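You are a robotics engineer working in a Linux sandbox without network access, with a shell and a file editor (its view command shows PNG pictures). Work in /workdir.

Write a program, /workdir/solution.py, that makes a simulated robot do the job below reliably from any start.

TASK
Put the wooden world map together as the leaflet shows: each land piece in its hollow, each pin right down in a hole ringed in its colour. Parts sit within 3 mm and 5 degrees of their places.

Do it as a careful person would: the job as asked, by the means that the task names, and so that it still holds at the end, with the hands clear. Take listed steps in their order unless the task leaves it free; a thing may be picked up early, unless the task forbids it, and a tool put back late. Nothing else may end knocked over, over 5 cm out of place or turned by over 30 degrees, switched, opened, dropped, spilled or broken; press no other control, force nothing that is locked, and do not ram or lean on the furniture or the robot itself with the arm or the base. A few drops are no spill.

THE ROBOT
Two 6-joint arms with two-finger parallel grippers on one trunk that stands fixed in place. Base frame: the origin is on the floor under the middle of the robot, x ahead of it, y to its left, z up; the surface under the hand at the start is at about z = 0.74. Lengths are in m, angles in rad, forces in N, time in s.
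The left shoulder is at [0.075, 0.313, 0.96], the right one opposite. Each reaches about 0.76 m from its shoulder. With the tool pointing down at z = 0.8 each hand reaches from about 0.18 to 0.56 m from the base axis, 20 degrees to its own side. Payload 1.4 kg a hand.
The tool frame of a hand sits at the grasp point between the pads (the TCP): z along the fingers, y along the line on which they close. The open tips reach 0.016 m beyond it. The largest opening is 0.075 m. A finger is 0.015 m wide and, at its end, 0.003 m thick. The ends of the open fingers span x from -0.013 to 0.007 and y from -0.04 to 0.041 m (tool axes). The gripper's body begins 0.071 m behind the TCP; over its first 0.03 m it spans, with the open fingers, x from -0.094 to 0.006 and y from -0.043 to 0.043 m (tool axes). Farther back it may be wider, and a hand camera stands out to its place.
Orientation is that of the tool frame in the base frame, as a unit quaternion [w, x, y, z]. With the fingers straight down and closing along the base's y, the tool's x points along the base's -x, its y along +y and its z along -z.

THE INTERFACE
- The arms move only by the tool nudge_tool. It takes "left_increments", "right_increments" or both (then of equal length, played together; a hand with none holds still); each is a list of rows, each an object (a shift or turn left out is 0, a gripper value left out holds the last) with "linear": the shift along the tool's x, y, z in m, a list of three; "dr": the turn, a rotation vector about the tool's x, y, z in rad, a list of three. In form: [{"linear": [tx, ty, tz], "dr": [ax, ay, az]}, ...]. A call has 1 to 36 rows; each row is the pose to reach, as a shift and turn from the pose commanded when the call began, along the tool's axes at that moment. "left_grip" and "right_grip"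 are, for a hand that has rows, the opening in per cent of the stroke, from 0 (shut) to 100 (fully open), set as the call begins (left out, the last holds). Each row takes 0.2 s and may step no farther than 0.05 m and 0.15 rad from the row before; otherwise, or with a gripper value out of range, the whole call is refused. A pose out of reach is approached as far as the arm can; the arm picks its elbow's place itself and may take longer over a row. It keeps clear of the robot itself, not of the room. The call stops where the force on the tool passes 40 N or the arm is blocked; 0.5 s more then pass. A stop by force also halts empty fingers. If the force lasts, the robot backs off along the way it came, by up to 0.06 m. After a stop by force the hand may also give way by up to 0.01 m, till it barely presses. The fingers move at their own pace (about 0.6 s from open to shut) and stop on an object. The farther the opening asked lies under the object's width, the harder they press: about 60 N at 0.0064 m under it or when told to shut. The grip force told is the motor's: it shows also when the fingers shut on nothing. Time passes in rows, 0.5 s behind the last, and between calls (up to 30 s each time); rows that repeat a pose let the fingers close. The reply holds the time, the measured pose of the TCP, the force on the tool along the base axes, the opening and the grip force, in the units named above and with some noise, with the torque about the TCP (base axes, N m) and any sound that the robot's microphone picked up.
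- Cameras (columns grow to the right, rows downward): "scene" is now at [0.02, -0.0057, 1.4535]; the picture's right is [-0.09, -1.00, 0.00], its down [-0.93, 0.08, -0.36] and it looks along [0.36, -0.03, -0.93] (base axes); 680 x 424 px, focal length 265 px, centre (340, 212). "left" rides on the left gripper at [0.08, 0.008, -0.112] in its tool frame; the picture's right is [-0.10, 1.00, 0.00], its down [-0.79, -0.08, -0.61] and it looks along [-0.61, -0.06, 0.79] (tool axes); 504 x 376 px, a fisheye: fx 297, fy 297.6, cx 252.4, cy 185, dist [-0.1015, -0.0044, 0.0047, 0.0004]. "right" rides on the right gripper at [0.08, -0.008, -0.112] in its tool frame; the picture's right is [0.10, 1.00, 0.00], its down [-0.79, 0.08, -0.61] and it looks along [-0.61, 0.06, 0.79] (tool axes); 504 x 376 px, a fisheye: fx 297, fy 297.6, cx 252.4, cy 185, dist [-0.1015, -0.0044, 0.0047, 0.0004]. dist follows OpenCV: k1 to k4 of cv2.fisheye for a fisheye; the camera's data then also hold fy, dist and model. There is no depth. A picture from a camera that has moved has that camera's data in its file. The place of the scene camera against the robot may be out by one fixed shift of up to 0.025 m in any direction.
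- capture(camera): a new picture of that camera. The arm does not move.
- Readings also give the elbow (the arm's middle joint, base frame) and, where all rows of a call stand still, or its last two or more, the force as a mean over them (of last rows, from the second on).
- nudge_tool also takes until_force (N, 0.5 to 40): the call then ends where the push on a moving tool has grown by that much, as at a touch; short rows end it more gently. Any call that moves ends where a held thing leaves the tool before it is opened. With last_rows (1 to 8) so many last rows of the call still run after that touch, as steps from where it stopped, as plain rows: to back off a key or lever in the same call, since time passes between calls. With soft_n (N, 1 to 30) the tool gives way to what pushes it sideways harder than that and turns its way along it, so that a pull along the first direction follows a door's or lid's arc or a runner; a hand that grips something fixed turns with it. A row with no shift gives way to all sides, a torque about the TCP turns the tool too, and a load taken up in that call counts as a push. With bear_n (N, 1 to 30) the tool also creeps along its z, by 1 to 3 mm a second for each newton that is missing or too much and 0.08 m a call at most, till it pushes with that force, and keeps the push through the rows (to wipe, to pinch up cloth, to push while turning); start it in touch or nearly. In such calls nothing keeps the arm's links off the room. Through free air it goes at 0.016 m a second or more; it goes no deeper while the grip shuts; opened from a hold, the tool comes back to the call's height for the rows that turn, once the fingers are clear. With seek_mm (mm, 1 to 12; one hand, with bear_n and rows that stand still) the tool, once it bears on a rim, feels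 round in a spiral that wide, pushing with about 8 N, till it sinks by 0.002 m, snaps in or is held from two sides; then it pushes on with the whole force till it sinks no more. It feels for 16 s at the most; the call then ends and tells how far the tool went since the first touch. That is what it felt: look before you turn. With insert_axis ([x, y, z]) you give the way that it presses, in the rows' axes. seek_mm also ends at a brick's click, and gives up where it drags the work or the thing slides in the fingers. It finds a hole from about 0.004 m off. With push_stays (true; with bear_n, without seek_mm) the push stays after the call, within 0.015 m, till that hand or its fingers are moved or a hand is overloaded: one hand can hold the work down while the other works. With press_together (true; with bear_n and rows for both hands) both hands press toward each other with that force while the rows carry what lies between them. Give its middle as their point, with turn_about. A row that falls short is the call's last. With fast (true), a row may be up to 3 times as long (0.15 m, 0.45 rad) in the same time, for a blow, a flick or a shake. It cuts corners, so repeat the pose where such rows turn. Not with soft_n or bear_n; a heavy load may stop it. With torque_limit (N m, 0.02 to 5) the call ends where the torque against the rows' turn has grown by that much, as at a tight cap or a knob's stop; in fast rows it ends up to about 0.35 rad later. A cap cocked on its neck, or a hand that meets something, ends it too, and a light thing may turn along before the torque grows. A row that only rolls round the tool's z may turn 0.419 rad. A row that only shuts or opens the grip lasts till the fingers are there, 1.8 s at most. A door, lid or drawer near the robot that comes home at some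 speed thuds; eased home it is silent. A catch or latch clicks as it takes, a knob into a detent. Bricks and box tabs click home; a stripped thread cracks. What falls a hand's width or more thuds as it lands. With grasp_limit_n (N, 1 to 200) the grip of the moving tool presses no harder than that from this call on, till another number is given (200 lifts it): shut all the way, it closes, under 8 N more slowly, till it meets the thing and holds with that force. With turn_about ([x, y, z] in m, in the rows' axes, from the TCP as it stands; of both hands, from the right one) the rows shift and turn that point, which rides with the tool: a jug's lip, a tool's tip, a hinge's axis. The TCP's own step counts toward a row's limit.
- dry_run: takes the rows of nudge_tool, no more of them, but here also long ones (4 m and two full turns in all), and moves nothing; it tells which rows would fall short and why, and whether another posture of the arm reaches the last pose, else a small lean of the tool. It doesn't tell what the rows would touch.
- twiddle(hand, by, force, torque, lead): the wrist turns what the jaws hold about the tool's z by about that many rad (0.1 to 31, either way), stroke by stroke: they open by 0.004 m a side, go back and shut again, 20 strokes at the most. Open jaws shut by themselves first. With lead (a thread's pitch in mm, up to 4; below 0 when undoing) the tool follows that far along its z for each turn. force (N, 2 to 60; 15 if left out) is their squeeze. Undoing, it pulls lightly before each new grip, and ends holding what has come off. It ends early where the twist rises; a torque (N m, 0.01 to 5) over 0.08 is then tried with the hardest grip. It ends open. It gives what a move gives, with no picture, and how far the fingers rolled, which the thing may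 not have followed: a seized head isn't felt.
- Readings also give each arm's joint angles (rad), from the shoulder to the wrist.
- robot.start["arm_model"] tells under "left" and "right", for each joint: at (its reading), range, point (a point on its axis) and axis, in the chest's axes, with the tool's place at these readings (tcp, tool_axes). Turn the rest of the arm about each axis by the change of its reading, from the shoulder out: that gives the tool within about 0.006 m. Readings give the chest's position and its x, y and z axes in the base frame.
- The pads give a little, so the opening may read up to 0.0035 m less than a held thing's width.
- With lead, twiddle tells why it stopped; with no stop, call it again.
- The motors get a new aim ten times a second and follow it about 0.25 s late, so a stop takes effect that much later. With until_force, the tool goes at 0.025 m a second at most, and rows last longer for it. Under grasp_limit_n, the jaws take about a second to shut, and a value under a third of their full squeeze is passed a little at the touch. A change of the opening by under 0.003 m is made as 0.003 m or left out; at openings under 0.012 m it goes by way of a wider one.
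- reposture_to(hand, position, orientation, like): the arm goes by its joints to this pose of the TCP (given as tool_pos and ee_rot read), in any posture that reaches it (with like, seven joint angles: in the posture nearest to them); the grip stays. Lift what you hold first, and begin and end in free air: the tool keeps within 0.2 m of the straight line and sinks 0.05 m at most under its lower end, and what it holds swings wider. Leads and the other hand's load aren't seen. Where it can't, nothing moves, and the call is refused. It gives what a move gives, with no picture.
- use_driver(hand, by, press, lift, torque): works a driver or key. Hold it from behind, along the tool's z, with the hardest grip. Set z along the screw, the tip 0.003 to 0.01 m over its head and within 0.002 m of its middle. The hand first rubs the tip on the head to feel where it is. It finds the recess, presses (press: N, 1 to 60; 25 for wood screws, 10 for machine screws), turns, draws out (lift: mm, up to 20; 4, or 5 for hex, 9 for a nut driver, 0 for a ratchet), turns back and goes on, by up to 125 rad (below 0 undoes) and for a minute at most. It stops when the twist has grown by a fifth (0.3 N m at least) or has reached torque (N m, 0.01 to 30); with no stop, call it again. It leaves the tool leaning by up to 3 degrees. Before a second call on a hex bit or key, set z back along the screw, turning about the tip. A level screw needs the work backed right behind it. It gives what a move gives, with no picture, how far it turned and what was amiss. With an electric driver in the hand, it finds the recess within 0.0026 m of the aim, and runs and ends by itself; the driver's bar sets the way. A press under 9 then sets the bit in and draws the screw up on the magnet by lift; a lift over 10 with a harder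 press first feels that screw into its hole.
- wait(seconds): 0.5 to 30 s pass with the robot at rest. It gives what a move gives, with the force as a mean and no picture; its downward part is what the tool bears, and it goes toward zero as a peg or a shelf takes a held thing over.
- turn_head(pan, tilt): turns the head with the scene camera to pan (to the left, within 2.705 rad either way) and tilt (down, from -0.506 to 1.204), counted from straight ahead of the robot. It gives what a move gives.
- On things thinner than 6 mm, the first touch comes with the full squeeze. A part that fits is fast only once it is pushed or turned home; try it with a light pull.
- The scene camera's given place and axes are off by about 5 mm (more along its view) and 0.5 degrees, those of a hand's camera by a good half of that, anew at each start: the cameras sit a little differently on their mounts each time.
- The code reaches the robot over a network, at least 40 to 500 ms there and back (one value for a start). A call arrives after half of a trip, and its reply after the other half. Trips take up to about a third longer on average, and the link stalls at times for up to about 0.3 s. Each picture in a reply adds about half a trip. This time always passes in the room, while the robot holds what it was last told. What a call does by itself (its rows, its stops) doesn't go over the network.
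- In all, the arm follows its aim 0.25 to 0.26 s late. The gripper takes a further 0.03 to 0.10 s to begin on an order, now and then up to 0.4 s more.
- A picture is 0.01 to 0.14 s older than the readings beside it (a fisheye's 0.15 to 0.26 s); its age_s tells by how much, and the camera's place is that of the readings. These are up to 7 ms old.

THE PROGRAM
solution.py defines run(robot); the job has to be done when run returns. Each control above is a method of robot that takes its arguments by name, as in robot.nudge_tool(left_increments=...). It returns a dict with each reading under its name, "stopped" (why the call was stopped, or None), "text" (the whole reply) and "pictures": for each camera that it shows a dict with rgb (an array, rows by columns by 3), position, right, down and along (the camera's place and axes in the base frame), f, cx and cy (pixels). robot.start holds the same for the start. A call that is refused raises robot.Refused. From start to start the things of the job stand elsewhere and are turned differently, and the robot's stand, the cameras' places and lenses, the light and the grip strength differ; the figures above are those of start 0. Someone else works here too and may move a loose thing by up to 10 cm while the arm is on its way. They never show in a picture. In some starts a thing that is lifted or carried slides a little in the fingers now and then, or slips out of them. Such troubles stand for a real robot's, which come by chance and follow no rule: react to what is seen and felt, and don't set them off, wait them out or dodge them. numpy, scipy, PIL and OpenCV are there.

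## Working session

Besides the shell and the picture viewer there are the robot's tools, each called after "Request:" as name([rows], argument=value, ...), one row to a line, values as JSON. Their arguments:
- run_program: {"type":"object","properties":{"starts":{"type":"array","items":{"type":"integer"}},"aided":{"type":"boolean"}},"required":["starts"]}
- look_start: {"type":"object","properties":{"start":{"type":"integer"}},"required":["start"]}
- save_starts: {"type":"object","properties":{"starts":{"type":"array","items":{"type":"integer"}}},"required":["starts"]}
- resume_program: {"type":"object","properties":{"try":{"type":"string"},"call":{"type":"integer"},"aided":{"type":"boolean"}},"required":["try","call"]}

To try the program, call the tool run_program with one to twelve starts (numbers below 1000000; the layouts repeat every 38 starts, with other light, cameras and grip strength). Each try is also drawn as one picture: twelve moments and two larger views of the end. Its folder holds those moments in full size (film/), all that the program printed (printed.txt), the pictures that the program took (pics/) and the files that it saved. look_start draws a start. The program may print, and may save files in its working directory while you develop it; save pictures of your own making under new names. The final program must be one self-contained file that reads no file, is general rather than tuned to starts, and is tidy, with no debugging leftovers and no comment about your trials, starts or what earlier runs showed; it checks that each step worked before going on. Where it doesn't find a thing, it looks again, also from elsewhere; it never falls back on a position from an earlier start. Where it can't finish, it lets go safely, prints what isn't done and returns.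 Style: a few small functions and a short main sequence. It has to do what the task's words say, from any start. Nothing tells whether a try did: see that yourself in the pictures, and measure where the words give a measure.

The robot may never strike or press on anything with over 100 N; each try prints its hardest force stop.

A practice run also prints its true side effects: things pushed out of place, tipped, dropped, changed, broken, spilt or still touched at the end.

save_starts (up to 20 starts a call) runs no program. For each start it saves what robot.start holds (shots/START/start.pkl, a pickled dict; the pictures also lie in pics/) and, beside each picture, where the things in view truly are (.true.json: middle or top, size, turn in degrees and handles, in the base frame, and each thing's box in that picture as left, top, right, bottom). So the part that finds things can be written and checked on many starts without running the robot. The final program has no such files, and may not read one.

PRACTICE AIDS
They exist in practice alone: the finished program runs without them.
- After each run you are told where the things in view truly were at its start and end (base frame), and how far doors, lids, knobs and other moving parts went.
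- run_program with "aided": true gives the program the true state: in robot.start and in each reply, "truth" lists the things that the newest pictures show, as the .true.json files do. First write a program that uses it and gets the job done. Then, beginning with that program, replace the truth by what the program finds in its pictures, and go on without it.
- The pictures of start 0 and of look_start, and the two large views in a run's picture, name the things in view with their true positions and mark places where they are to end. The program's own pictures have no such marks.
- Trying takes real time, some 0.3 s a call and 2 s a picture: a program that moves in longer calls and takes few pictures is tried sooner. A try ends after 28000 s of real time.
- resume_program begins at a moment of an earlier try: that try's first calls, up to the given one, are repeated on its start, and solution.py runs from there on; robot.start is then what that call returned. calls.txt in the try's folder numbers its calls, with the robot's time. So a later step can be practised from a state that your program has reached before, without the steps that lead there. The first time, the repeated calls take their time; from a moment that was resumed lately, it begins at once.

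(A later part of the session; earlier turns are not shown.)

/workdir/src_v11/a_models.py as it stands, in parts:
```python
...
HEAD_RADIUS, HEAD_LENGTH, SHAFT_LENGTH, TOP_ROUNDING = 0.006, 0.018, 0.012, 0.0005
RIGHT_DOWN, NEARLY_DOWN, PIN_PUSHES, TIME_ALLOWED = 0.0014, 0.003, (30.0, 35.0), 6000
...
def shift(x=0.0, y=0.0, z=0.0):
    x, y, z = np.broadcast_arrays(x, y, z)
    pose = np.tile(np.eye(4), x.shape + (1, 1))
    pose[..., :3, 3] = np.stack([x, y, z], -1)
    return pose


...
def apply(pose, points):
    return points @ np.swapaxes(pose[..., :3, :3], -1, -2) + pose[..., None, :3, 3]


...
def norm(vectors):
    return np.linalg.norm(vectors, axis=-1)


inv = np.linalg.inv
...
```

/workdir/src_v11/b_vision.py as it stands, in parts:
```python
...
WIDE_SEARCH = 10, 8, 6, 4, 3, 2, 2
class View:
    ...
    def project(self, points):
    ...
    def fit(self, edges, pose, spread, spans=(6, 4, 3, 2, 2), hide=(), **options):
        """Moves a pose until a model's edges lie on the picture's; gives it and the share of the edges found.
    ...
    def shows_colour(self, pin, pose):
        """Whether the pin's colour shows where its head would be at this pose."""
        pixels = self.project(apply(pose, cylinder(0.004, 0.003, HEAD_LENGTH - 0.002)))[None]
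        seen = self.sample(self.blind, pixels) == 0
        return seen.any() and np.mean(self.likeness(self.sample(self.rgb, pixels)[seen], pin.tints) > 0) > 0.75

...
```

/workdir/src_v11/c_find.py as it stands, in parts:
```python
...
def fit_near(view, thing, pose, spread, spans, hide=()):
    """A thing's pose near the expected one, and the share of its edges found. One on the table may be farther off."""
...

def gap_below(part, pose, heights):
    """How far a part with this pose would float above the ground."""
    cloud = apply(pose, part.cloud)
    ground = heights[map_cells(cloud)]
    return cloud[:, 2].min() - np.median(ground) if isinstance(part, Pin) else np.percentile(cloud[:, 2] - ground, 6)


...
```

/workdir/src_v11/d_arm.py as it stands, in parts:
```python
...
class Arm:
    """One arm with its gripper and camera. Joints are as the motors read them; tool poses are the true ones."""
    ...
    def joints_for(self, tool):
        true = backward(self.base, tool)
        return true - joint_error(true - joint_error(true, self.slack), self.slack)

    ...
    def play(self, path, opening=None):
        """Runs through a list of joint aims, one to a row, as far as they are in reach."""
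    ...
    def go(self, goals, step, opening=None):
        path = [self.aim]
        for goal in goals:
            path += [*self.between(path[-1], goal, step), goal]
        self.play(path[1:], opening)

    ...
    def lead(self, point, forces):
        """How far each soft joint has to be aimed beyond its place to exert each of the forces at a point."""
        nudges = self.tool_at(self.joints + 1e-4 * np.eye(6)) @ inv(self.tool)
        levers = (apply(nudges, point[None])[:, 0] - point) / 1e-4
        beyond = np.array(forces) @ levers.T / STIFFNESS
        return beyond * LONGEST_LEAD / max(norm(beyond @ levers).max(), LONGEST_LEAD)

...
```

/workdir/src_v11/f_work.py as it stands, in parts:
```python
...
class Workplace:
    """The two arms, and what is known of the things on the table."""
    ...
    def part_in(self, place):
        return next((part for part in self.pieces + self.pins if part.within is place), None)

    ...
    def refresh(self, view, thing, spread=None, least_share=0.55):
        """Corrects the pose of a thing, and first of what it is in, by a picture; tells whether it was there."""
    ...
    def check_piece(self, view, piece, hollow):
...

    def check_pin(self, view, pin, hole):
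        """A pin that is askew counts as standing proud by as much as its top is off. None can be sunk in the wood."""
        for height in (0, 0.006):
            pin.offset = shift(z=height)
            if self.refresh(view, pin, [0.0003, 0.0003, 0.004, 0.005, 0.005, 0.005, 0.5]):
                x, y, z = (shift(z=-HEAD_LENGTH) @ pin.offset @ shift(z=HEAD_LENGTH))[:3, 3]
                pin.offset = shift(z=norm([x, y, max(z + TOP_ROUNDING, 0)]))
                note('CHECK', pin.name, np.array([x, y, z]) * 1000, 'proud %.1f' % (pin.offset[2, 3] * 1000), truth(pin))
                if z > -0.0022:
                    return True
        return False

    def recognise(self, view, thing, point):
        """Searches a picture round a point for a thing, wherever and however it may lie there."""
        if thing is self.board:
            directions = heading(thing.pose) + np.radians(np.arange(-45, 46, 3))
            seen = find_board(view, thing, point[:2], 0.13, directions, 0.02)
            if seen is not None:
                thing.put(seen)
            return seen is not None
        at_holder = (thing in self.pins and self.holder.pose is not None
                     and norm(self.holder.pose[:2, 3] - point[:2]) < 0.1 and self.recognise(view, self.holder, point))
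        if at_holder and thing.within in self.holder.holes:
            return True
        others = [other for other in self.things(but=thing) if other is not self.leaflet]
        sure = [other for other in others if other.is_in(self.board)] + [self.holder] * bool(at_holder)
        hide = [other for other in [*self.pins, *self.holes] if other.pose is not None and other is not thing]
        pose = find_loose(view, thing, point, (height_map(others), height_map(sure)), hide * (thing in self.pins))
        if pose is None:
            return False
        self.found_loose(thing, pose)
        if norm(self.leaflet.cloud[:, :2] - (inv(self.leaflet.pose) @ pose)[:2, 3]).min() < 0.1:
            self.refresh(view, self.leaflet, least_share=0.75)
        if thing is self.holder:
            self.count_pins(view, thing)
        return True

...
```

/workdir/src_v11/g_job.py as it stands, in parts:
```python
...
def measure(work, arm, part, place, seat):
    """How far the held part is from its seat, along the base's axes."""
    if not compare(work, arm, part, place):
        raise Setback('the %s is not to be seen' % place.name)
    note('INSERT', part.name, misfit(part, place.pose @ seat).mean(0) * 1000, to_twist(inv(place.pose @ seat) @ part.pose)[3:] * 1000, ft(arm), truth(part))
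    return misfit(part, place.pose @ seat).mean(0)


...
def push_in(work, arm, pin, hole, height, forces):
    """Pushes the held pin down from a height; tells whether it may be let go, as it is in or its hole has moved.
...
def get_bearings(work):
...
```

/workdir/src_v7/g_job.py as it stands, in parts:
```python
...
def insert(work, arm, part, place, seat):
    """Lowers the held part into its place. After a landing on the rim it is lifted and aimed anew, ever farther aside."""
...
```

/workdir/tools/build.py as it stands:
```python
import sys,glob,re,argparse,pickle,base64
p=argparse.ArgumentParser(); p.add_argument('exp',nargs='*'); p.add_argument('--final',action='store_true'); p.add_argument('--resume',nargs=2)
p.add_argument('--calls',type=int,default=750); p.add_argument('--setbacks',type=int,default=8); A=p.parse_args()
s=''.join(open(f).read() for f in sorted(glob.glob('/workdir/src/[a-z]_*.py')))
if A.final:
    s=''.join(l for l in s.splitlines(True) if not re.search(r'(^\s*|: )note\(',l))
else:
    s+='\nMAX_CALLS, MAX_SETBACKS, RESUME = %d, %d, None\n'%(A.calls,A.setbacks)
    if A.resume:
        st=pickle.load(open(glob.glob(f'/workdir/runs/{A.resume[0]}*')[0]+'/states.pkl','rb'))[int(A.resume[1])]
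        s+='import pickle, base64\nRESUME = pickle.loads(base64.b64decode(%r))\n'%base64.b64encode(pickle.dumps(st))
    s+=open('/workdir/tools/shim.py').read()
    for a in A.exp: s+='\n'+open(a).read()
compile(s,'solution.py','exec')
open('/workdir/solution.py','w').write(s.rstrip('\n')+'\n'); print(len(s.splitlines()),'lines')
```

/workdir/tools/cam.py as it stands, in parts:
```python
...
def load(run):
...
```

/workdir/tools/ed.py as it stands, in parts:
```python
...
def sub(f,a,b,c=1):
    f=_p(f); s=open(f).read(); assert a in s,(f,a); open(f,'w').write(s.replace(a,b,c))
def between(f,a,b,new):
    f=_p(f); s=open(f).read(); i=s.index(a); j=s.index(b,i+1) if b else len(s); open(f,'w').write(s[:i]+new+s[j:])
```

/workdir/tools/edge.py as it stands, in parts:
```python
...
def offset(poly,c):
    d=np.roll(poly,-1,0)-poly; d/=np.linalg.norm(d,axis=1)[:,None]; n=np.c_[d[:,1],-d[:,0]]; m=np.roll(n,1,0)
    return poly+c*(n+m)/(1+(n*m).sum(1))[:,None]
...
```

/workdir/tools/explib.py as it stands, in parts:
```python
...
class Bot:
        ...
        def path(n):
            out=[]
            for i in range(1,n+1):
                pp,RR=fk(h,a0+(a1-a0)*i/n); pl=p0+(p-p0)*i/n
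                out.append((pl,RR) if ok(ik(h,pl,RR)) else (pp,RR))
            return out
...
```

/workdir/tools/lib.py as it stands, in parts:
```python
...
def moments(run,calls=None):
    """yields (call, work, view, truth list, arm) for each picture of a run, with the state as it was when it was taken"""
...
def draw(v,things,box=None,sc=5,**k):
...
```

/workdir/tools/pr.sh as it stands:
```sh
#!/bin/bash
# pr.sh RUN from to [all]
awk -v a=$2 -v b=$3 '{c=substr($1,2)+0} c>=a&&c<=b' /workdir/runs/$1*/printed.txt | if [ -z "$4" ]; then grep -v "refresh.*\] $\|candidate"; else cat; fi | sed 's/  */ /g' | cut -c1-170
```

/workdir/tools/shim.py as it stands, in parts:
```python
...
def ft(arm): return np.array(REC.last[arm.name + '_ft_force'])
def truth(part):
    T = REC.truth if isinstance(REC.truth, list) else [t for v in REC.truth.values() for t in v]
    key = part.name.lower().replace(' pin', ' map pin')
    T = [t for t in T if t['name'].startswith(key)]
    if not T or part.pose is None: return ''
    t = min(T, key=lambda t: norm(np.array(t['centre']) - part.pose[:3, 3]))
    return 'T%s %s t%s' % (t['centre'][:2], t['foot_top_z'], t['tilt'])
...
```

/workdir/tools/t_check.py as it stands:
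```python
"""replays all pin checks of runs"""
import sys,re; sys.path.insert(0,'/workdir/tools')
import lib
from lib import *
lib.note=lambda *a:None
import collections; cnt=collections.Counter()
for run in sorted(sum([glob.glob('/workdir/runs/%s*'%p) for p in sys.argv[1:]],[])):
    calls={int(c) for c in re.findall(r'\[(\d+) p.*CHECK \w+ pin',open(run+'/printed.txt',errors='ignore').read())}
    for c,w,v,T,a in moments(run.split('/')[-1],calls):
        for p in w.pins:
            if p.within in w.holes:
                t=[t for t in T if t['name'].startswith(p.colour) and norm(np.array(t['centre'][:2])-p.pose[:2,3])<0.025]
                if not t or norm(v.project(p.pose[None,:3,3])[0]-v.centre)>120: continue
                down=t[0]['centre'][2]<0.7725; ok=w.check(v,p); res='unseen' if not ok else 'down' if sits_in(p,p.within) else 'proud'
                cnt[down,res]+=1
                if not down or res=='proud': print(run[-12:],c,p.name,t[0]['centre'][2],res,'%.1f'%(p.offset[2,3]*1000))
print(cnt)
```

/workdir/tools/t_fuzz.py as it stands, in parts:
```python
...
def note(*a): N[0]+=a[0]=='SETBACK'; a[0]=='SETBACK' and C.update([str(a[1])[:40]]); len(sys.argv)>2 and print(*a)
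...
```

```bash
cd /workdir && cat > /tmp/a.py <<'E'
import sys; sys.path.insert(0,'/workdir/tools')
from lib import *
ims=[]
for run,calls in (('038_start567',{332}),('040_start567',{282,305,319}),('039_start567',{27})):
  for c,w,v,T,a in moments(run,calls):
    p=[p for p in w.pins if p.within in w.holes and p.within.within.name=='Australia'][0]
    hole=p.within
    p.offset=np.eye(4); ok=w.refresh(v,p,[0.0003, 0.0003, 0.004, 0.005, 0.005, 0.005, 0.5])
    print(c,ok,p.offset[:3,3]*1000, (v.pose-p.pose)[:3,3])
    ims.append(np.vstack([draw(v,[(p,p.pose)],45,4),draw(v,[(p,p.pose)],45,4,foot=False)*0+cv2.resize(draw(v,[(p,p.pose)],45,1)*0,None,fx=4,fy=4)]))
    P=v.project(apply(p.pose,p.cloud)).mean(0).astype(int)
    crop=v.rgb[P[1]-45:P[1]+45,P[0]-45:P[0]+45]
    ims[-1][360:]=cv2.resize((255*(crop/255.)**0.8).clip(0,255).astype('uint8')[...,::-1],(360,360),interpolation=cv2.INTER_CUBIC)
cv2.imwrite('/workdir/v/m.png',np.hstack(ims))
E
python /tmp/a.py
```

```text
      refresh board 0.94 [ 0.08 -0.03  0.04 -0.53  0.3   0.29] 
      refresh Australia 1.00 [-0.34 -0.    0.16  0.07  0.61 -1.6 ] 
      refresh blue pin 0.62 [-0.32 -1.28 -5.81  5.34 -1.45 -0.04] 
332 True [-0.32 -1.28 -5.81] [0.06 0.21 0.21]
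      refresh board 1.00 [ 2.34  1.74  2.08  0.08 -5.5   2.02] 
      refresh Australia 1.00 [-0.12 -0.16  0.23 -0.33  0.9   2.31] 
      refresh blue pin 0.87 [-0.49 -2.12  6.55  8.01 -2.01 -0.07] 
282 True [-0.49 -2.12  6.55] [0.07 0.21 0.18]
      refresh board 0.98 [ 0.62  4.74  4.42  2.02 -1.71 -5.85] 
      refresh Australia 1.00 [-0.68 -0.13 -0.46 -0.45 -1.9  -1.79] 
      refresh blue pin 1.00 [ 0.13  0.65 -0.36 -2.47  0.21  0.02] 
305 True [ 0.13  0.65 -0.36] [0.06 0.21 0.2 ]
      refresh board 0.96 [ 2.06  1.42  2.34  1.62 -2.76  0.04] 
      refresh Australia 1.00 [-0.17  0.02  0.11 -0.15  0.15  0.26] 
      refresh blue pin 1.00 [ 0.13  0.65 -0.62 -1.84  0.16  0.01] 
319 True [ 0.13  0.65 -0.62] [0.06 0.22 0.19]
      refresh board 0.91 [ 0.1  -0.03 -0.   -0.51  0.14  0.3 ] 
      refresh Australia 1.00 [-0.35  0.03  0.19  0.21  0.4  -0.1 ] 
      refresh blue pin 1.00 [-0.05 -0.19 -0.86  0.49 -0.44 -0.02] 
27 True [-0.05 -0.19 -0.86] [0.07 0.21 0.2 ]
```

View /workdir/v/m.png

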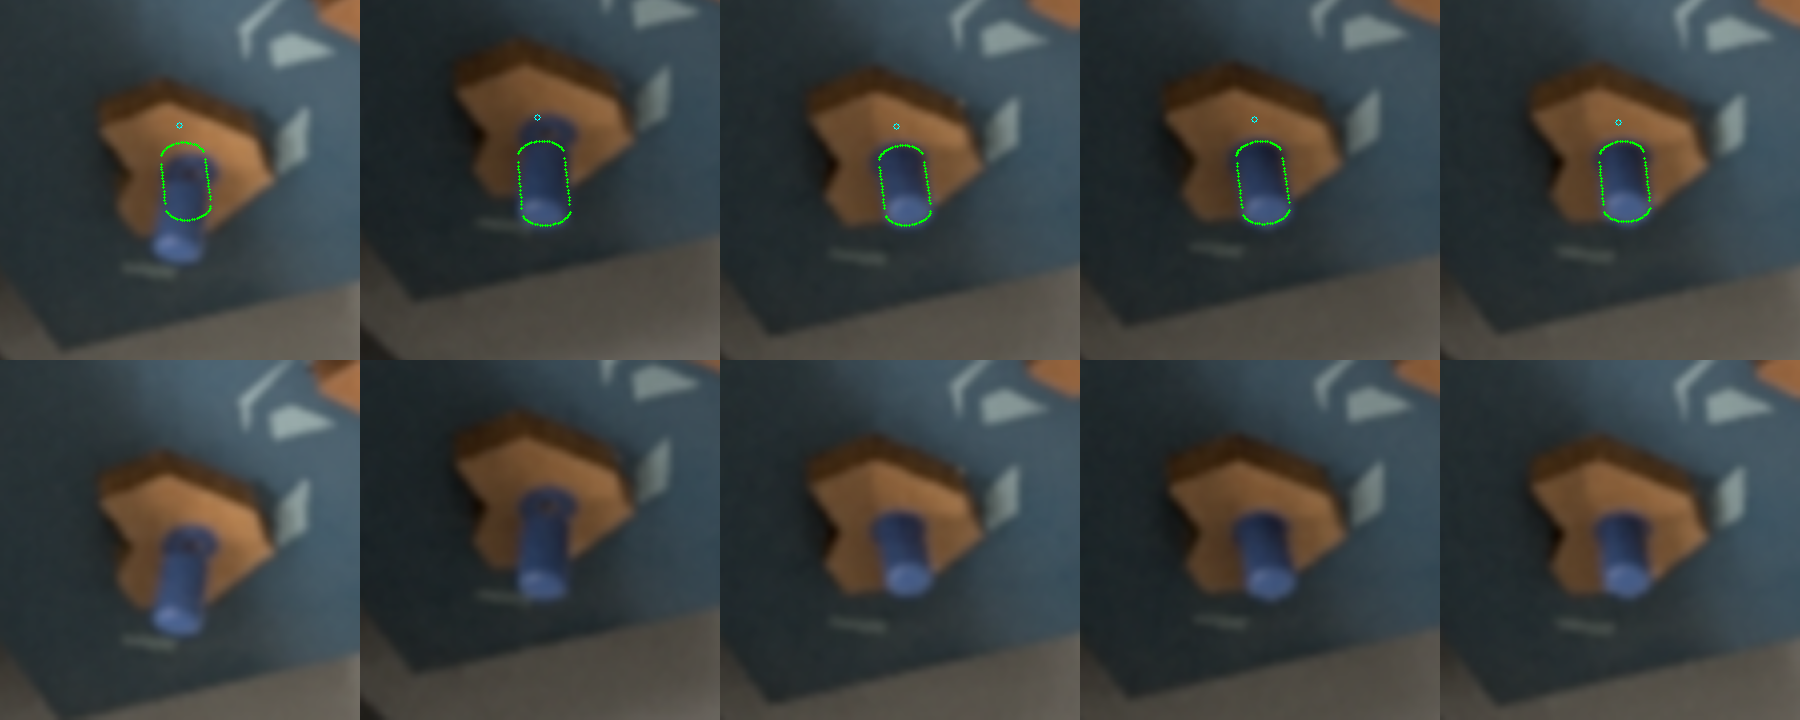

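```bash
cd /workdir && bash tools/pr.sh 040_start567 282 282 all; cat > tools/t_check2.py <<'E'
"""shares of pin fits from several heights, on all real checks"""
import sys,re; sys.path.insert(0,'/workdir/tools')
import lib
from lib import *
lib.note=lambda *a:None
from multiprocessing import Pool
def job(run):
    out=[]
    txt=open(run+'/printed.txt',errors='ignore').read()
    ch=re.findall(r'\[(\d+) p.*CHECK (\w+) pin.*T\[([-\d.]+), ([-\d.]+)\] \[([-\d.]+), ([-\d.]+)\] t(\d+)',txt)
    for c,w,v,T,a in moments(run.split('/')[-1],{int(x[0]) for x in ch}):
        for cc,col,x,y,z0,z1,t in ch:
            if int(cc)!=c: continue
            ps=[p for p in w.pins if p.within in w.holes and p.colour==col and norm(p.pose[:2,3]-[float(x),float(y)])<0.03]
            if not ps: continue
            p=ps[0]; hole=p.within
            if not w.refresh(v,hole): continue
            res=[]
            for h in (0,0.003,0.006,0.009):
                pose,share=v.fit(p.edges,hole.pose@shift(z=h),[0.0003, 0.0003, 0.004, 0.005, 0.005, 0.005, 0.5],WIDE_SEARCH[3:],foot=False)
                pose2,share2=v.fit(p.edges,hole.pose@shift(z=h),[0.0003, 0.0003, 0.004, 0.1, 0.1, 0.005, 0.5],WIDE_SEARCH[3:],foot=False)
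                res.append([share,*(shift(z=-HEAD_LENGTH)@inv(hole.pose)@pose@shift(z=HEAD_LENGTH))[:3,3]*1000,v.shows_colour(p,pose),share2,*(shift(z=-HEAD_LENGTH)@inv(hole.pose)@pose2@shift(z=HEAD_LENGTH))[:3,3]*1000,v.shows_colour(p,pose2)])
            out.append((run[-12:],c,col,hole.within.name,float(z1),int(t),np.array(res)))
    return out
runs=sorted(sum([glob.glob('/workdir/runs/%s*'%p) for p in sys.argv[1:]],[]))
with Pool(4) as P: R=sum(P.map(job,runs),[])
pickle.dump(R,open('/tmp/chk.pkl','wb')); print(len(R))
E
nproc; time python tools/t_check2.py 035 036 037 038 039 040
```

```text
 [282 p72 t1523] refresh board 1.00 [ 2.29 1.72 2.06 0.62 -5.49 2.16] 
 [282 p72 t1523] refresh Australia 1.00 [-0.41 0.02 -0.34 -1.37 -0.23 0.67] 
 [282 p72 t1523] CHECK Australia [ 0.05 0.4 -0.34] app 0.5 top -0.3 T[0.226, -0.293] [0.754, 0.768] t0
 [282 p72 t1523] refresh board 1.00 [ 0.04 0.08 0.02 -0.45 0.2 -0.36] 
 [282 p72 t1523] refresh Australia 1.00 [-0.41 0.06 -0.03 1.23 -0.69 0.13] 
 [282 p72 t1523] refresh board 1.00 [ 0.03 -0.01 0.01 -0.21 -0.03 0.09] 
 [282 p72 t1523] refresh Australia 1.00 [-0.15 0.01 0.03 -0.11 -0.68 0.45] 
 [282 p72 t1523] refresh blue pin 0.58 [-0.34 -1.39 -1.31 6.15 -1.52 -0.04] 
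 [282 p72 t1523] CHECK blue pin [-0.37 -1.5 -1.31] proud 1.5 T[0.225, -0.294] [0.761, 0.793] t9
 [282 p72 t1523] pins ['blue']
2
410
real	0m29.697s
user	0m56.998s
sys	0m0.853s
```

```bash
cd /workdir && cat > /tmp/b.py <<'E'
import pickle,numpy as np
np.set_printoptions(precision=2,suppress=True,linewidth=200)
R=pickle.load(open('/tmp/chk.pkl','rb'))
down=[r for r in R if r[4]<0.7875]; up=[r for r in R if r[4]>=0.7875]
for r in up: print(r[:6]); print(r[6])
for col in ('blue','green','red','yellow'):
    s=np.array([r[6][0,0] for r in down if r[2]==col]); print(col,len(s),np.percentile(s,[0,2,10,50]))
    for k in (0,5):
        b=np.array([r[6][np.argmax(r[6][:,k]*r[6][:,k+4]),k:k+4] for r in down if r[2]==col])
        d=np.linalg.norm(np.column_stack([b[:,1],b[:,2],np.maximum(b[:,3]+.5,0)]),axis=1)
        print('   best', np.percentile(b[:,0],[0,2,10,50]),'z',np.percentile(b[:,3],[0,2,50,98,100]),'proud',np.percentile(d,[50,90,98,100]))
E
python /tmp/b.py
```

```text
('038_start567', 332, 'blue', 'Australia', 0.794, 16)
[[ 0.62 -0.35 -1.38 -5.81  1.    0.73 -1.67 -2.74 -2.74  1.  ]
 [ 0.68 -0.78 -3.3   7.35  1.    1.   -2.95 -5.5   8.41  1.  ]
 [ 0.58 -0.75 -3.14  7.5   1.    1.   -3.41 -5.38  8.65  1.  ]
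 [ 0.68 -0.8  -3.29  7.39  1.    1.   -3.62 -5.31  8.75  1.  ]]
('038_start567', 613, 'blue', 'Australia', 0.793, 9)
[[ 0.87 -0.53 -2.31  6.39  1.    1.   -1.26 -3.81  6.76  1.  ]
 [ 0.87 -0.55 -2.31  6.41  1.    1.   -1.52 -3.73  6.85  1.  ]
 [ 0.87 -0.56 -2.3   6.39  1.    1.   -1.77 -3.67  6.98  1.  ]
 [ 0.87 -0.57 -2.28  6.44  1.    1.   -1.97 -3.59  7.11  1.  ]]
('040_start567', 282, 'blue', 'Australia', 0.793, 9)
[[ 0.58 -0.37 -1.51 -1.48  1.    0.68 -0.91 -2.64  0.53  1.  ]
 [ 0.87 -0.53 -2.26  6.53  1.    1.   -1.29 -3.72  6.78  1.  ]
 [ 0.85 -0.55 -2.25  6.61  1.    1.   -1.47 -3.64  6.86  1.  ]
 [ 0.87 -0.56 -2.26  6.6   1.    1.   -1.76 -3.61  6.99  1.  ]]
blue 100 [0.79 0.91 0.94 1.  ]
   best [0.79 0.92 0.94 1.  ] z [-1.24 -1.09 -0.66 -0.24 -0.18] proud [0.22 0.38 0.55 0.72]
   best [0.85 0.94 0.98 1.  ] z [-0.47 -0.4   0.19  0.7   0.75] proud [1.96 2.5  2.73 3.01]
green 103 [0.83 0.85 1.   1.  ]
   best [0.83 0.87 1.   1.  ] z [-1.29 -1.1  -0.6   0.13  0.38] proud [0.19 0.44 0.63 0.88]
   best [0.87 0.89 1.   1.  ] z [-1.62 -0.93  0.21  1.04  1.28] proud [1.69 2.35 2.65 2.77]
red 102 [1. 1. 1. 1.]
   best [1. 1. 1. 1.] z [-1.27 -1.24 -0.84 -0.4  -0.26] proud [0.1  0.25 0.36 0.48]
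   best [1. 1. 1. 1.] z [-1.42 -0.89 -0.06  0.48  0.77] proud [1.53 2.12 2.47 2.54]
yellow 102 [0.87 0.89 0.92 1.  ]
   best [0.87 0.89 0.92 1.  ] z [-0.99 -0.82 -0.28  0.36  0.41] proud [0.34 0.67 0.94 1.1 ]
   best [0.87 0.89 0.92 1.  ] z [-0.76 -0.35  0.27  1.12  1.19] proud [1.62 2.22 2.77 3.25]
```

```bash
cd /workdir && cat tools/ed.py && cat > /tmp/e.py <<'E'
import sys; sys.path.insert(0,'/workdir/tools')
from ed import *
between('f_work','    def check_pin(self','    def recognise(self','''    def check_pin(self, view, pin, hole):
        proud = pin_height(view, pin, hole) if self.refresh(view, hole) else None
        note('CHECK', pin.name, 'proud', proud and round(proud * 1000, 1), truth(pin))
        pin.offset = shift(z=proud or 0)
        return proud is not None

''')
sub('c_find','def gap_below(','''def pin_height(view, pin, hole):
    """How far a pin stands proud of its hole or, if it is askew, how far its top is off; None if it isn't seen."""
    for tilt in (0.005, 0.1):
        spread = [0.0003, 0.0003, 0.004, tilt, tilt, 0.005, 0.5]
        fits = [fit_near(view, pin, pose, spread, WIDE_SEARCH[3:]) for pose in hole.pose @ shift(z=[0, 0.004, 0.008])]
        pose, share = max(fits, key=lambda fit: fit[1])
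        x, y, z = (inv(hole.pose) @ pose @ shift(z=HEAD_LENGTH))[:3, 3] - [0, 0, HEAD_LENGTH - TOP_ROUNDING]
        if share > 0.72 and z > -0.002 and view.shows_colour(pin, pose):
            return norm([x, y, max(z, 0)])
    return None


def gap_below(''')
E
python /tmp/e.py; grep -n "check_pin" -A6 src/f_work.py; grep -n "def sits_in" -A8 src/*.py; grep -n "def settled" -A8 src/*.py;  grep -n "check(\|confirm(\|is_seen_in_place" src/*.py
```

```text
def _p(f): return '/workdir/'+f if '/' in f else '/workdir/src/%s.py'%f
def sub(f,a,b,c=1):
    f=_p(f); s=open(f).read(); assert a in s,(f,a); open(f,'w').write(s.replace(a,b,c))
def between(f,a,b,new):
    f=_p(f); s=open(f).read(); i=s.index(a); j=s.index(b,i+1) if b else len(s); open(f,'w').write(s[:i]+new+s[j:])
199:        if (self.check_pin if isinstance(part, Pin) else self.check_piece)(view, part, part.within):
200-            return True
201-        part.offset = np.eye(4)
202-        return False
203-
204-    def check_piece(self, view, piece, hollow):
205-        piece.offset = np.eye(4)
--
215:    def check_pin(self, view, pin, hole):
216-        proud = pin_height(view, pin, hole) if self.refresh(view, hole) else None
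217-        note('CHECK', pin.name, 'proud', proud and round(proud * 1000, 1), truth(pin))
218-        pin.offset = shift(z=proud or 0)
219-        return proud is not None
220-
221-    def recognise(self, view, thing, point):
src/a_models.py:341:def sits_in(part, place):
src/a_models.py-342-    return part.within is place and part.offset[2, 3] < RIGHT_DOWN
src/a_models.py-343-
src/a_models.py-344-
src/a_models.py-345-def settled(part):
src/a_models.py-346-    """The pose of a part in its place without the noise of measuring: level, and right down unless it stands proud."""
src/a_models.py-347-    x, y = (0, 0) if isinstance(part, Pin) else part.offset[:2, 3]
src/a_models.py-348-    z = 0 if sits_in(part, part.within) else part.offset[2, 3]
src/a_models.py-349-    return part.within.pose @ shift(x, y, z) @ turn('z', heading(part.offset))
src/a_models.py:345:def settled(part):
src/a_models.py-346-    """The pose of a part in its place without the noise of measuring: level, and right down unless it stands proud."""
src/a_models.py-347-    x, y = (0, 0) if isinstance(part, Pin) else part.offset[:2, 3]
src/a_models.py-348-    z = 0 if sits_in(part, part.within) else part.offset[2, 3]
src/a_models.py-349-    return part.within.pose @ shift(x, y, z) @ turn('z', heading(part.offset))
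src/a_models.py-350-
src/a_models.py-351-
src/a_models.py-352-def finger_edges(opening):
src/a_models.py-353-    rows = []
src/f_work.py:197:    def check(self, view, part):
src/f_work.py:281:    def is_seen_in_place(self, part, looks):
src/f_work.py:283:        return any(self.check(view, part) for view in views)
src/f_work.py:285:    def confirm(self, part):
src/f_work.py:287:        if self.is_seen_in_place(part, 2):
src/f_work.py:290:        if self.is_seen_in_place(part, 3):
src/f_work.py:297:        if isinstance(thing.within, Place) and self.confirm(thing):
src/g_job.py:241:    if part.within is not None and not work.confirm(part):
src/g_job.py:280:                work.confirm(goal.within)
src/g_job.py:344:                parts = [part for part in parts if not work.check(view, part)]
src/g_job.py:348:                    work.confirm(part)
```

```bash
cd /workdir && cat > /tmp/e.py <<'E'
import sys; sys.path.insert(0,'/workdir/tools')
from ed import *
sub('f_work','''        proud = pin_height(view''','''        if hole not in self.holes:
            return self.refresh(view, pin)
        proud = pin_height(view''')
sub('f_work','''        if (self.check_pin if''','''        part.offset = np.eye(4)
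        if (self.check_pin if''')
sub('f_work','''    def check_piece(self, view, piece, hollow):
        piece.offset = np.eye(4)
''','''    def check_piece(self, view, piece, hollow):
''')
E
python /tmp/e.py; sed -n 195,224p src/f_work.py; time python tools/t_check.py 035 038 040
```

```text
        return seen

    def check(self, view, part):
        """Measures how a part sits in the place that it was put in; tells whether it is in there."""
        part.offset = np.eye(4)
        if (self.check_pin if isinstance(part, Pin) else self.check_piece)(view, part, part.within):
            return True
        part.offset = np.eye(4)
        return False

    def check_piece(self, view, piece, hollow):
        if not self.refresh(view, piece, [0.002, 0.002, 0.003, 0.03, 0.03, 0.03, 0.2]):
            return False
        off = apparent(misfit(piece, hollow.pose), (piece.pose - view.pose)[:3, 3])
        note('CHECK', piece.name, misfit(piece, hollow.pose).mean(0) * 1000, 'app %.1f top %.1f' % (norm(off.mean(0)) * 1000, off[:, 2].max() * 1000), truth(piece))
        piece.offset[2, 3] = 0
        self.refresh(view, piece)
        piece.put(settled(piece), hollow)
        return norm(off.mean(0)) < 0.0021 and off[:, 2].max() < 0.0022

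    def check_pin(self, view, pin, hole):
        if hole not in self.holes:
            return self.refresh(view, pin)
        proud = pin_height(view, pin, hole) if self.refresh(view, hole) else None
        note('CHECK', pin.name, 'proud', proud and round(proud * 1000, 1), truth(pin))
        pin.offset = shift(z=proud or 0)
        return proud is not None

    def recognise(self, view, thing, point):
        """Searches a picture round a point for a thing, wherever and however it may lie there."""
035_start523 500 green pin 0.771 proud 1.5
035_start525 462 yellow pin 0.771 proud 4.5
035_start526 517 blue pin 0.771 proud 1.8
038_start543 607 blue pin 0.771 proud 3.4
038_start550 574 yellow pin 0.771 proud 2.1
038_start550 589 red pin 0.771 proud 1.6
038_start567 332 blue pin 0.777 proud 10.9
038_start567 613 blue pin 0.777 proud 7.3
040_start567 282 blue pin 0.777 proud 7.4
040_start567 327 blue pin 0.771 proud 2.4
Counter({(True, 'down'): 640, (True, 'unseen'): 132, (True, 'proud'): 7, (False, 'proud'): 3})
real	1m0.803s
user	0m59.470s
sys	0m0.552s
```

```bash
cd /workdir && grep -h PUSHED runs/03[58]*/printed.txt | awk '{print $NF}' | sort -n | uniq -c | tr '\n' ';'; echo; grep -h PUSHED runs/03[58]*/printed.txt | awk '{print $5}' | sort -n | uniq -c | tr '\n' ';'; grep -h STOPPED runs/03[58]*/printed.txt | cut -c1-130; cat tools/t_mock.py | head -40
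```

```text
      6 7;     17 8;      2 12;      7 13;     10 15;     21 16;     14 17;     11 18;      2 19;      8 20;      7 21;      4 22;      8 23;     18 24;     59 25;     19 26;     30 27;     39 28;     17 29;     18 30;     22 31;     16 32;     34 33;      5 34;      2 35;
      1 0.4;      2 0.55;      4 0.7;      1 0.85;    388 1;   [553] STOPPED stopped in row 15 (left hand): the force on the tool passed its limit at 40 N (the readings are from after the st
   [118] STOPPED stopped in row 8 (left hand): the held thing left the tool; the commanded pose is now the measured one
   [199] STOPPED stopped in row 8 (right hand): the held thing left the tool; the commanded pose is now the measured one
   [521] STOPPED stopped in row 13 (left hand): the force on the tool passed its limit at 61 N (the readings are from after the st
   [325] STOPPED stopped in row 9 (right hand): the force on the tool passed its limit at 42 N (the readings are from after the st
"""kinematic mock: runs the job from the state after get_bearings of a run, vision always agreeing"""
import sys,re; sys.path.insert(0,'/workdir/tools')
import lib
from lib import *
run_=glob.glob('/workdir/runs/'+sys.argv[1]+'*')[0]
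start,log=pickle.load(open(run_+'/log.pkl','rb')); states=pickle.load(open(run_+'/states.pkl','rb'))
first=int(re.search(r'\[(\d+) p\d+ t\d+\] BRING',open(run_+'/printed.txt').read())[1]); st=states[first]
class Mock:
    class Refused(Exception): pass
    def __init__(s): s.start=start; s.pose={}; s.width={}; s.t=0; s.calls=0
    def reply(s):
        r=dict(text='',stopped=None,time_s=s.t); s.calls+=1
        for n,p in s.pose.items():
            r[n+'_tool_pos']=p[:3,3].tolist(); r[n+'_ee_rot']=np.roll(Rotation.from_matrix(p[:3,:3]).as_quat(),1).tolist(); r[n+'_width']=s.width[n]; r[n+'_joint angles']=[0]*7
        return r
    def nudge_tool(s,**k):
        for n in s.pose:
            rows=k.get(n+'_increments')
            if rows:
                assert 1<=len(rows)<=36
                P=[np.eye(4)]+[from_twist(r['linear']+r['dr']) for r in rows]
                for a,b in zip(P,P[1:]):
                    t=to_twist(inv(a)@b); assert norm(t[:3])<=0.05 and norm(t[3:])<=0.15,t
                s.pose[n]=s.pose[n]@P[-1]; s.t+=0.2*len(rows)+0.8
                if n+'_grip' in k: s.width[n]=max(k[n+'_grip']*0.00075,W[0])
        return s.reply()
    def dry_run(s,**k): assert 1<=len(list(k.values())[0])<=36; return dict(text='every row is in reach')
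    def reposture_to(s,**k): return s.reply()
r=Mock(); w=Workplace(r); W=[0]
things,places=[w.board,w.holder,w.leaflet,*w.pieces,*w.pins],[*(p.hollow for p in w.pieces),*w.holes,*w.holder.holes,*w.arms,None]
for t,(o,k) in zip(things,st['things']): t.offset,t.within=o,places[k]
for a,d in zip(w.arms,st['arms']): vars(a).update(d); r.pose[a.name]=forward(a.base,a.aim); r.width[a.name]=a.opening
vars(w).update(st['work']); w.unparked=[w.arms[k] for k in st['unparked']]
class V:
    def __init__(s,a): s.pose=a.tool@a.mount
Arm.look=lambda a:V(a)
Workplace.refresh=lambda *a,**k:True
Workplace.recognise=lambda *a,**k:True
Workplace.count_pins=lambda *a,**k:True
_shut=lib.shut_on
```

```bash
cd /workdir && bash tools/pr.sh 038_start557 510 524; sed -n '516,523p' runs/038_start557/calls.txt | cut -c1-100; ls tools; python tools/t_mock.py 038_start557 | tail -3
```

```text
 [510 p153 t1134] at [ 0.41 0.01 -0.66 3.13 -0.23 2.23] [ 0.3 -0.2 0.3]
 [511 p153 t1136] width 12.0 10.5
 [517 p156 t1146] INSERT red pin [-0.1 -1.09 18.53] [-0.08 -3.65 -1.56] [-0.3 0.3 0.1] T[0.38, -0.01] [0.775, 0.805] t0
 [519 p157 t1151] INSERT red pin [-0.21 -0.31 8.51] [-0.07 -0.68 -5.95] [-0.2 -0.1 4.4] T[0.379, -0.009] [0.765, 0.795] t0
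 [521] STOPPED stopped in row 13 (left hand): the force on the tool passed its limit at 61 N (the readings are from after the stop); the commanded pose is now the measure
 [522 p158 t1154] INSERT red pin [ 0.21 -0.5 -4.32] pushed T[0.38, -0.01] [0.757, 0.788] t0
516 1146.5 s nudge_tool
517 1146.7 s capture
518 1150.6 s nudge_tool
519 1150.7 s capture
520 1150.9 s dry_run
521 1154.1 s nudge_tool
522 1154.2 s capture
523 1155.3 s nudge_tool
ba_board.py
ba_finger.py
ba_joint.py
ba_piece.py
board.pkl
build.py
cam.py
crop.py
ed.py
edge.py
exp1.py
exp2.py
exp3.py
exp4.py
exp5.py
explib.py
init_model.py
kin.py
kinfit.py
last.py
lib.py
mont.py
pr.sh
rectv.py
rep.py
replay.py
sb.sh
shim.py
t_askew.py
t_att.py
t_bias.py
t_bite.py
t_cal.py
t_check.py
t_check2.py
t_chk.py
t_class.py
t_det.py
t_entry.py
t_felt.py
t_fuzz.py
t_hand.py
t_holder.py
t_holds.py
t_inhand.py
t_ins.py
t_inset.py
t_land.py
t_leaf.py
t_leaf2.py
t_lie.py
t_log.py
t_mock.py
t_mount.py
t_noway.py
t_noway2.py
t_over.py
t_pin0.py
t_pin1.py
t_plan.py
t_press.py
t_pressplan.py
t_push.py
t_res.py
t_seat.py
t_side.py
t_stat.py
t_survey.py
t_tilt.py
t_track.py
t_true.py
t_under.py
t_wayout.py
t_x.py
t_xy.py
t_z.py
view.py
x_neg.py
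x_self.py
x_sync.py
x_tilt.pyTraceback (most recent call last):
  File "/workdir/tools/t_mock.py", line 52, in <module>
    lib.run(r); print(r.calls,r.t)
    ~~~~~~~^^^
  File "/workdir/src/g_job.py", line 371, in run
    place_pins(work)
    ~~~~~~~~~~^^^^^^
  File "/workdir/src/g_job.py", line 332, in place_pins
    bring(work, pin, hole)
    ~~~~~^^^^^^^^^^^^^^^^^
  File "/workdir/src/g_job.py", line 286, in bring
    advance(work, part, goal)
    ~~~~~~~^^^^^^^^^^^^^^^^^^
  File "/workdir/src/g_job.py", line 241, in advance
    if part.within is not None and not work.confirm(part):
                                       ~~~~~~~~~~~~^^^^^^
  File "/workdir/src/f_work.py", line 289, in confirm
    if self.is_seen_in_place(part, 2):
       ~~~~~~~~~~~~~~~~~~~~~^^^^^^^^^
  File "/workdir/src/f_work.py", line 285, in is_seen_in_place
    return any(self.check(view, part) for view in views)
  File "/workdir/src/f_work.py", line 285, in <genexpr>
    return any(self.check(view, part) for view in views)
               ~~~~~~~~~~^^^^^^^^^^^^
  File "/workdir/src/f_work.py", line 200, in check
    if (self.check_pin if isinstance(part, Pin) else self.check_piece)(view, part, part.within):
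       ~~~~~~~~~~~~~~~~~~~~~~~~~~~~~~~~~~~~~~~~~~~~~~~~~~~~~~~~~~~~~~~^^^^^^^^^^^^^^^^^^^^^^^^^
  File "/workdir/src/f_work.py", line 218, in check_pin
    proud = pin_height(view, pin, hole) if self.refresh(view, hole) else None
            ~~~~~~~~~~^^^^^^^^^^^^^^^^^
  File "/workdir/src/c_find.py", line 92, in pin_height
    fits = [fit_near(view, pin, pose, spread, WIDE_SEARCH[3:]) for pose in hole.pose @ shift(z=[0, 0.004, 0.008])]
            ~~~~~~~~^^^^^^^^^^^^^^^^^^^^^^^^^^^^^^^^^^^^^^^^^^
  File "/workdir/src/c_find.py", line 65, in fit_near
    best = view.fit(thing.edges, pose, spread, spans, hide, foot=thing.within is None or is_held_pin(thing))
           ^^^^^^^^
AttributeError: 'V' object has no attribute 'fit'
```

```bash
cd /workdir && sed -i 's/^Workplace.recognise=/lib.pin_height=lambda *a:0.0\nWorkplace.recognise=/' tools/t_mock.py && python tools/t_mock.py 038_start557 | tail -2
cat > tools/x_push.py <<'E'
STEP = 0.007
def _push(self, point, way, forces):
    down, leads = self.joints_for(shift(z=-way) @ self.tool), self.lead(point, forces)
    steps = [0.008, STEP] + [0.03] * len(forces)
    corners = [self.aim, down, *down + leads, down + leads[-1] / 6]
    path = np.vstack([self.between(*leg) for leg in zip(corners, corners[1:], steps)])
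    with contextlib.suppress(Setback):
        self.play(path)
        note('PUSHED', (self.aim - self.joints) * 1000, ft(self), len(path))
        self.go([self.joints], 0.006)
Arm.push = _push
def _run(robot):
    work = Workplace(robot); get_bearings(work)
    arm = next(a for a in work.arms if work.part_in(a)); pin = work.part_in(arm)
    hole = min(work.holes, key=lambda h: norm((h.pose - pin.pose)[:3, 3]))
    off = measure(work, arm, pin, hole, np.eye(4))
    push_in(work, arm, pin, hole, off[2], PIN_PUSHES)
E
python tools/build.py tools/x_push.py --resume 038_start557 519 --calls 30
```

```text
The map is complete.
316 1048.4000000000008
1863 lines
```

Request:
resume_program(try="038_start557", call=519, aided=true)

```text
start 557: the program ran to its end; ended at 1158 s after 4 calls; force stops 0; side effects: gr north america is still touched; gr pin red1 is still touched; picture: runs/041_start557/film.png
truly, at the start (base frame, m): map board middle [0.342, -0.15, 0.749], turned -91.0 degrees; north america piece middle [0.315, 0.185, 0.756], turned -100.0 degrees; south america piece middle [0.39, 0.341, 0.747], turned -103.0 degrees; greenland piece middle [0.565, 0.063, 0.747], turned 125.0 degrees; africa piece middle [0.446, -0.465, 0.756], turned -100.0 degrees; europe piece middle [0.451, -0.655, 0.747], turned -50.0 degrees; asia piece middle [0.28, -0.506, 0.756], turned -101.0 degrees; australia piece middle [0.586, -0.457, 0.747], turned -119.0 degrees; blue map pin middle [0.551, 0.285, 0.761], turned -83.0 degrees; green map pin middle [0.555, 0.25, 0.761], turned -83.0 degrees; red map pin middle [0.559, 0.214, 0.761], turned -83.0 degrees; yellow map pin middle [0.563, 0.178, 0.761], turned -83.0 degrees; blue map pin middle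 [0.587, 0.29, 0.761], turned -83.0 degrees; green map pin middle [0.591, 0.254, 0.761], turned -83.0 degrees; red map pin middle [0.595, 0.218, 0.761], turned -83.0 degrees; yellow map pin middle [0.599, 0.182, 0.761], turned -83.0 degrees
truly, at the end (base frame, m): map board middle [0.342, -0.15, 0.749], turned -91.0 degrees; north america piece middle [0.384, -0.011, 0.77], turned -91.0 degrees; south america piece middle [0.292, -0.074, 0.761], turned -91.0 degrees; greenland piece middle [0.426, -0.09, 0.761], turned -90.0 degrees; africa piece middle [0.323, -0.162, 0.77], turned -91.0 degrees; europe piece middle [0.4, -0.173, 0.761], turned -91.0 degrees; asia piece middle [0.381, -0.269, 0.77], turned -91.0 degrees; australia piece middle [0.283, -0.299, 0.761], turned -91.0 degrees; blue map pin middle [0.378, -0.041, 0.771], turned -141.0 degrees; green map pin middle [0.305, -0.074, 0.771], turned 138.0 degrees; red map pin middle [0.38, -0.009, 0.771], turned 157.0 degrees; yellow map pin middle [0.297, -0.172, 0.771], turned -132.0 degrees; blue map pin middle [0.284, -0.3, 0.771], turned -151.0 degrees; green map pin middle [0.366, -0.272, 0.771], turned -141.0 degrees; red map pin middle [0.401, -0.187, 0.771], turned -132.0 degrees; yellow map pin middle [0.361, -0.234, 0.771], turned -132.0 degrees
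                                                                                                                                                                                                                                                                                                                                                                                                                                                                                                                                                                                                                                                                                                                                                                                                                                                                                                                                                                                                                                                                                                                                                                                                                                                                                                                                                                                                                                                                                                                                                                                                                                                                                                                                                                                                                                                                                                                                                                                                                                                                                                                                                                                                                                                                                                                                                                                                                                                                                                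                            
real 37 s, cpu 2 s, setbacks 0 undone ['the red pin of North America']
```

```bash
cd /workdir && bash tools/pr.sh 041 0 10 | head -5; sed -i 's/^STEP = .*/STEP = 0.012/' tools/x_push.py; python tools/build.py tools/x_push.py --resume 038_start557 519 --calls 30
```

```text
 [1 p1 t1151] INSERT red pin [-0.11 -0.26 8.5 ] [ 0.97 -0.72 1215.35] [-0.2 1.1 4.4] T[0.379, -0.009] [0.765, 0.795] t0
 [2 p1 t1156] PUSHED [ 1.07 16.49 9.53 -9.89 -1.07 -1.02] [ 1.8 -1.3 5.8] 22
 [4 p2 t1158] INSERT red pin [ 0.81 -1.18 -3.57] pushed T[0.38, -0.009] [0.756, 0.786] t1
 
real 37 s, cpu 2 s, setbacks 0 undone ['the red pin of North America']
1863 lines
```

Request:
resume_program(try="038_start557", call=519, aided=true)

```text
start 557: the program ran to its end; ended at 1157 s after 4 calls; force stops 0; side effects: gr north america is still touched; gr pin red1 is still touched; picture: runs/042_start557/film.png
truly, at the start (base frame, m): map board middle [0.342, -0.15, 0.749], turned -91.0 degrees; north america piece middle [0.315, 0.185, 0.756], turned -100.0 degrees; south america piece middle [0.39, 0.341, 0.747], turned -103.0 degrees; greenland piece middle [0.565, 0.063, 0.747], turned 125.0 degrees; africa piece middle [0.446, -0.465, 0.756], turned -100.0 degrees; europe piece middle [0.451, -0.655, 0.747], turned -50.0 degrees; asia piece middle [0.28, -0.506, 0.756], turned -101.0 degrees; australia piece middle [0.586, -0.457, 0.747], turned -119.0 degrees; blue map pin middle [0.551, 0.285, 0.761], turned -83.0 degrees; green map pin middle [0.555, 0.25, 0.761], turned -83.0 degrees; red map pin middle [0.559, 0.214, 0.761], turned -83.0 degrees; yellow map pin middle [0.563, 0.178, 0.761], turned -83.0 degrees; blue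 map pin middle [0.587, 0.29, 0.761], turned -83.0 degrees; green map pin middle [0.591, 0.254, 0.761], turned -83.0 degrees; red map pin middle [0.595, 0.218, 0.761], turned -83.0 degrees; yellow map pin middle [0.599, 0.182, 0.761], turned -83.0 degrees
truly, at the end (base frame, m): map board middle [0.342, -0.15, 0.749], turned -91.0 degrees; north america piece middle [0.383, -0.011, 0.77], turned -91.0 degrees; south america piece middle [0.292, -0.074, 0.761], turned -91.0 degrees; greenland piece middle [0.426, -0.09, 0.761], turned -90.0 degrees; africa piece middle [0.323, -0.162, 0.77], turned -91.0 degrees; europe piece middle [0.4, -0.173, 0.761], turned -91.0 degrees; asia piece middle [0.381, -0.269, 0.77], turned -91.0 degrees; australia piece middle [0.283, -0.299, 0.761], turned -91.0 degrees; blue map pin middle [0.378, -0.041, 0.771], turned -141.0 degrees; green map pin middle [0.305, -0.074, 0.771], turned 138.0 degrees; red map pin middle [0.38, -0.009, 0.771], turned 156.0 degrees; yellow map pin middle [0.297, -0.172, 0.771], turned -132.0 degrees; blue map pin middle [0.284, -0.3, 0.771], turned -151.0 degrees; green map pin middle [0.366, -0.272, 0.771], turned -141.0 degrees; red map pin middle [0.401, -0.187, 0.771], turned -132.0 degrees; yellow map pin middle [0.361, -0.234, 0.771], turned -132.0 degrees
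                                                                                                                                                                                                                                                                                                                                                                                                                                                                                                                                                                                                                                                                                                                                                                                                                                                                                                                                                                                                                                                                                                                                                                                                                                                                                                                                                                                                                                                                                                                                                                                                                                                                                                                                                                                                                                                                                                                                                                                                                                                                                                                                                                                                                                                                                                                                                                                                                                                                                                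                            
real 29 s, cpu 1 s, setbacks 0 undone ['the red pin of North America']
```

```bash
cd /workdir && rm -rf src_v11 && cp -r src src_v11 && python tools/build.py --final && awk 'length>120' solution.py | wc -l; grep -n "note(\|truth\|ft(" solution.py | grep -v "shift(\|lift(\|left(" ; python -m pyflakes solution.py 2>&1 | head; cp solution.py final_043.py
```

```text
1754 lines
0
python3.13: No module named pyflakes
```

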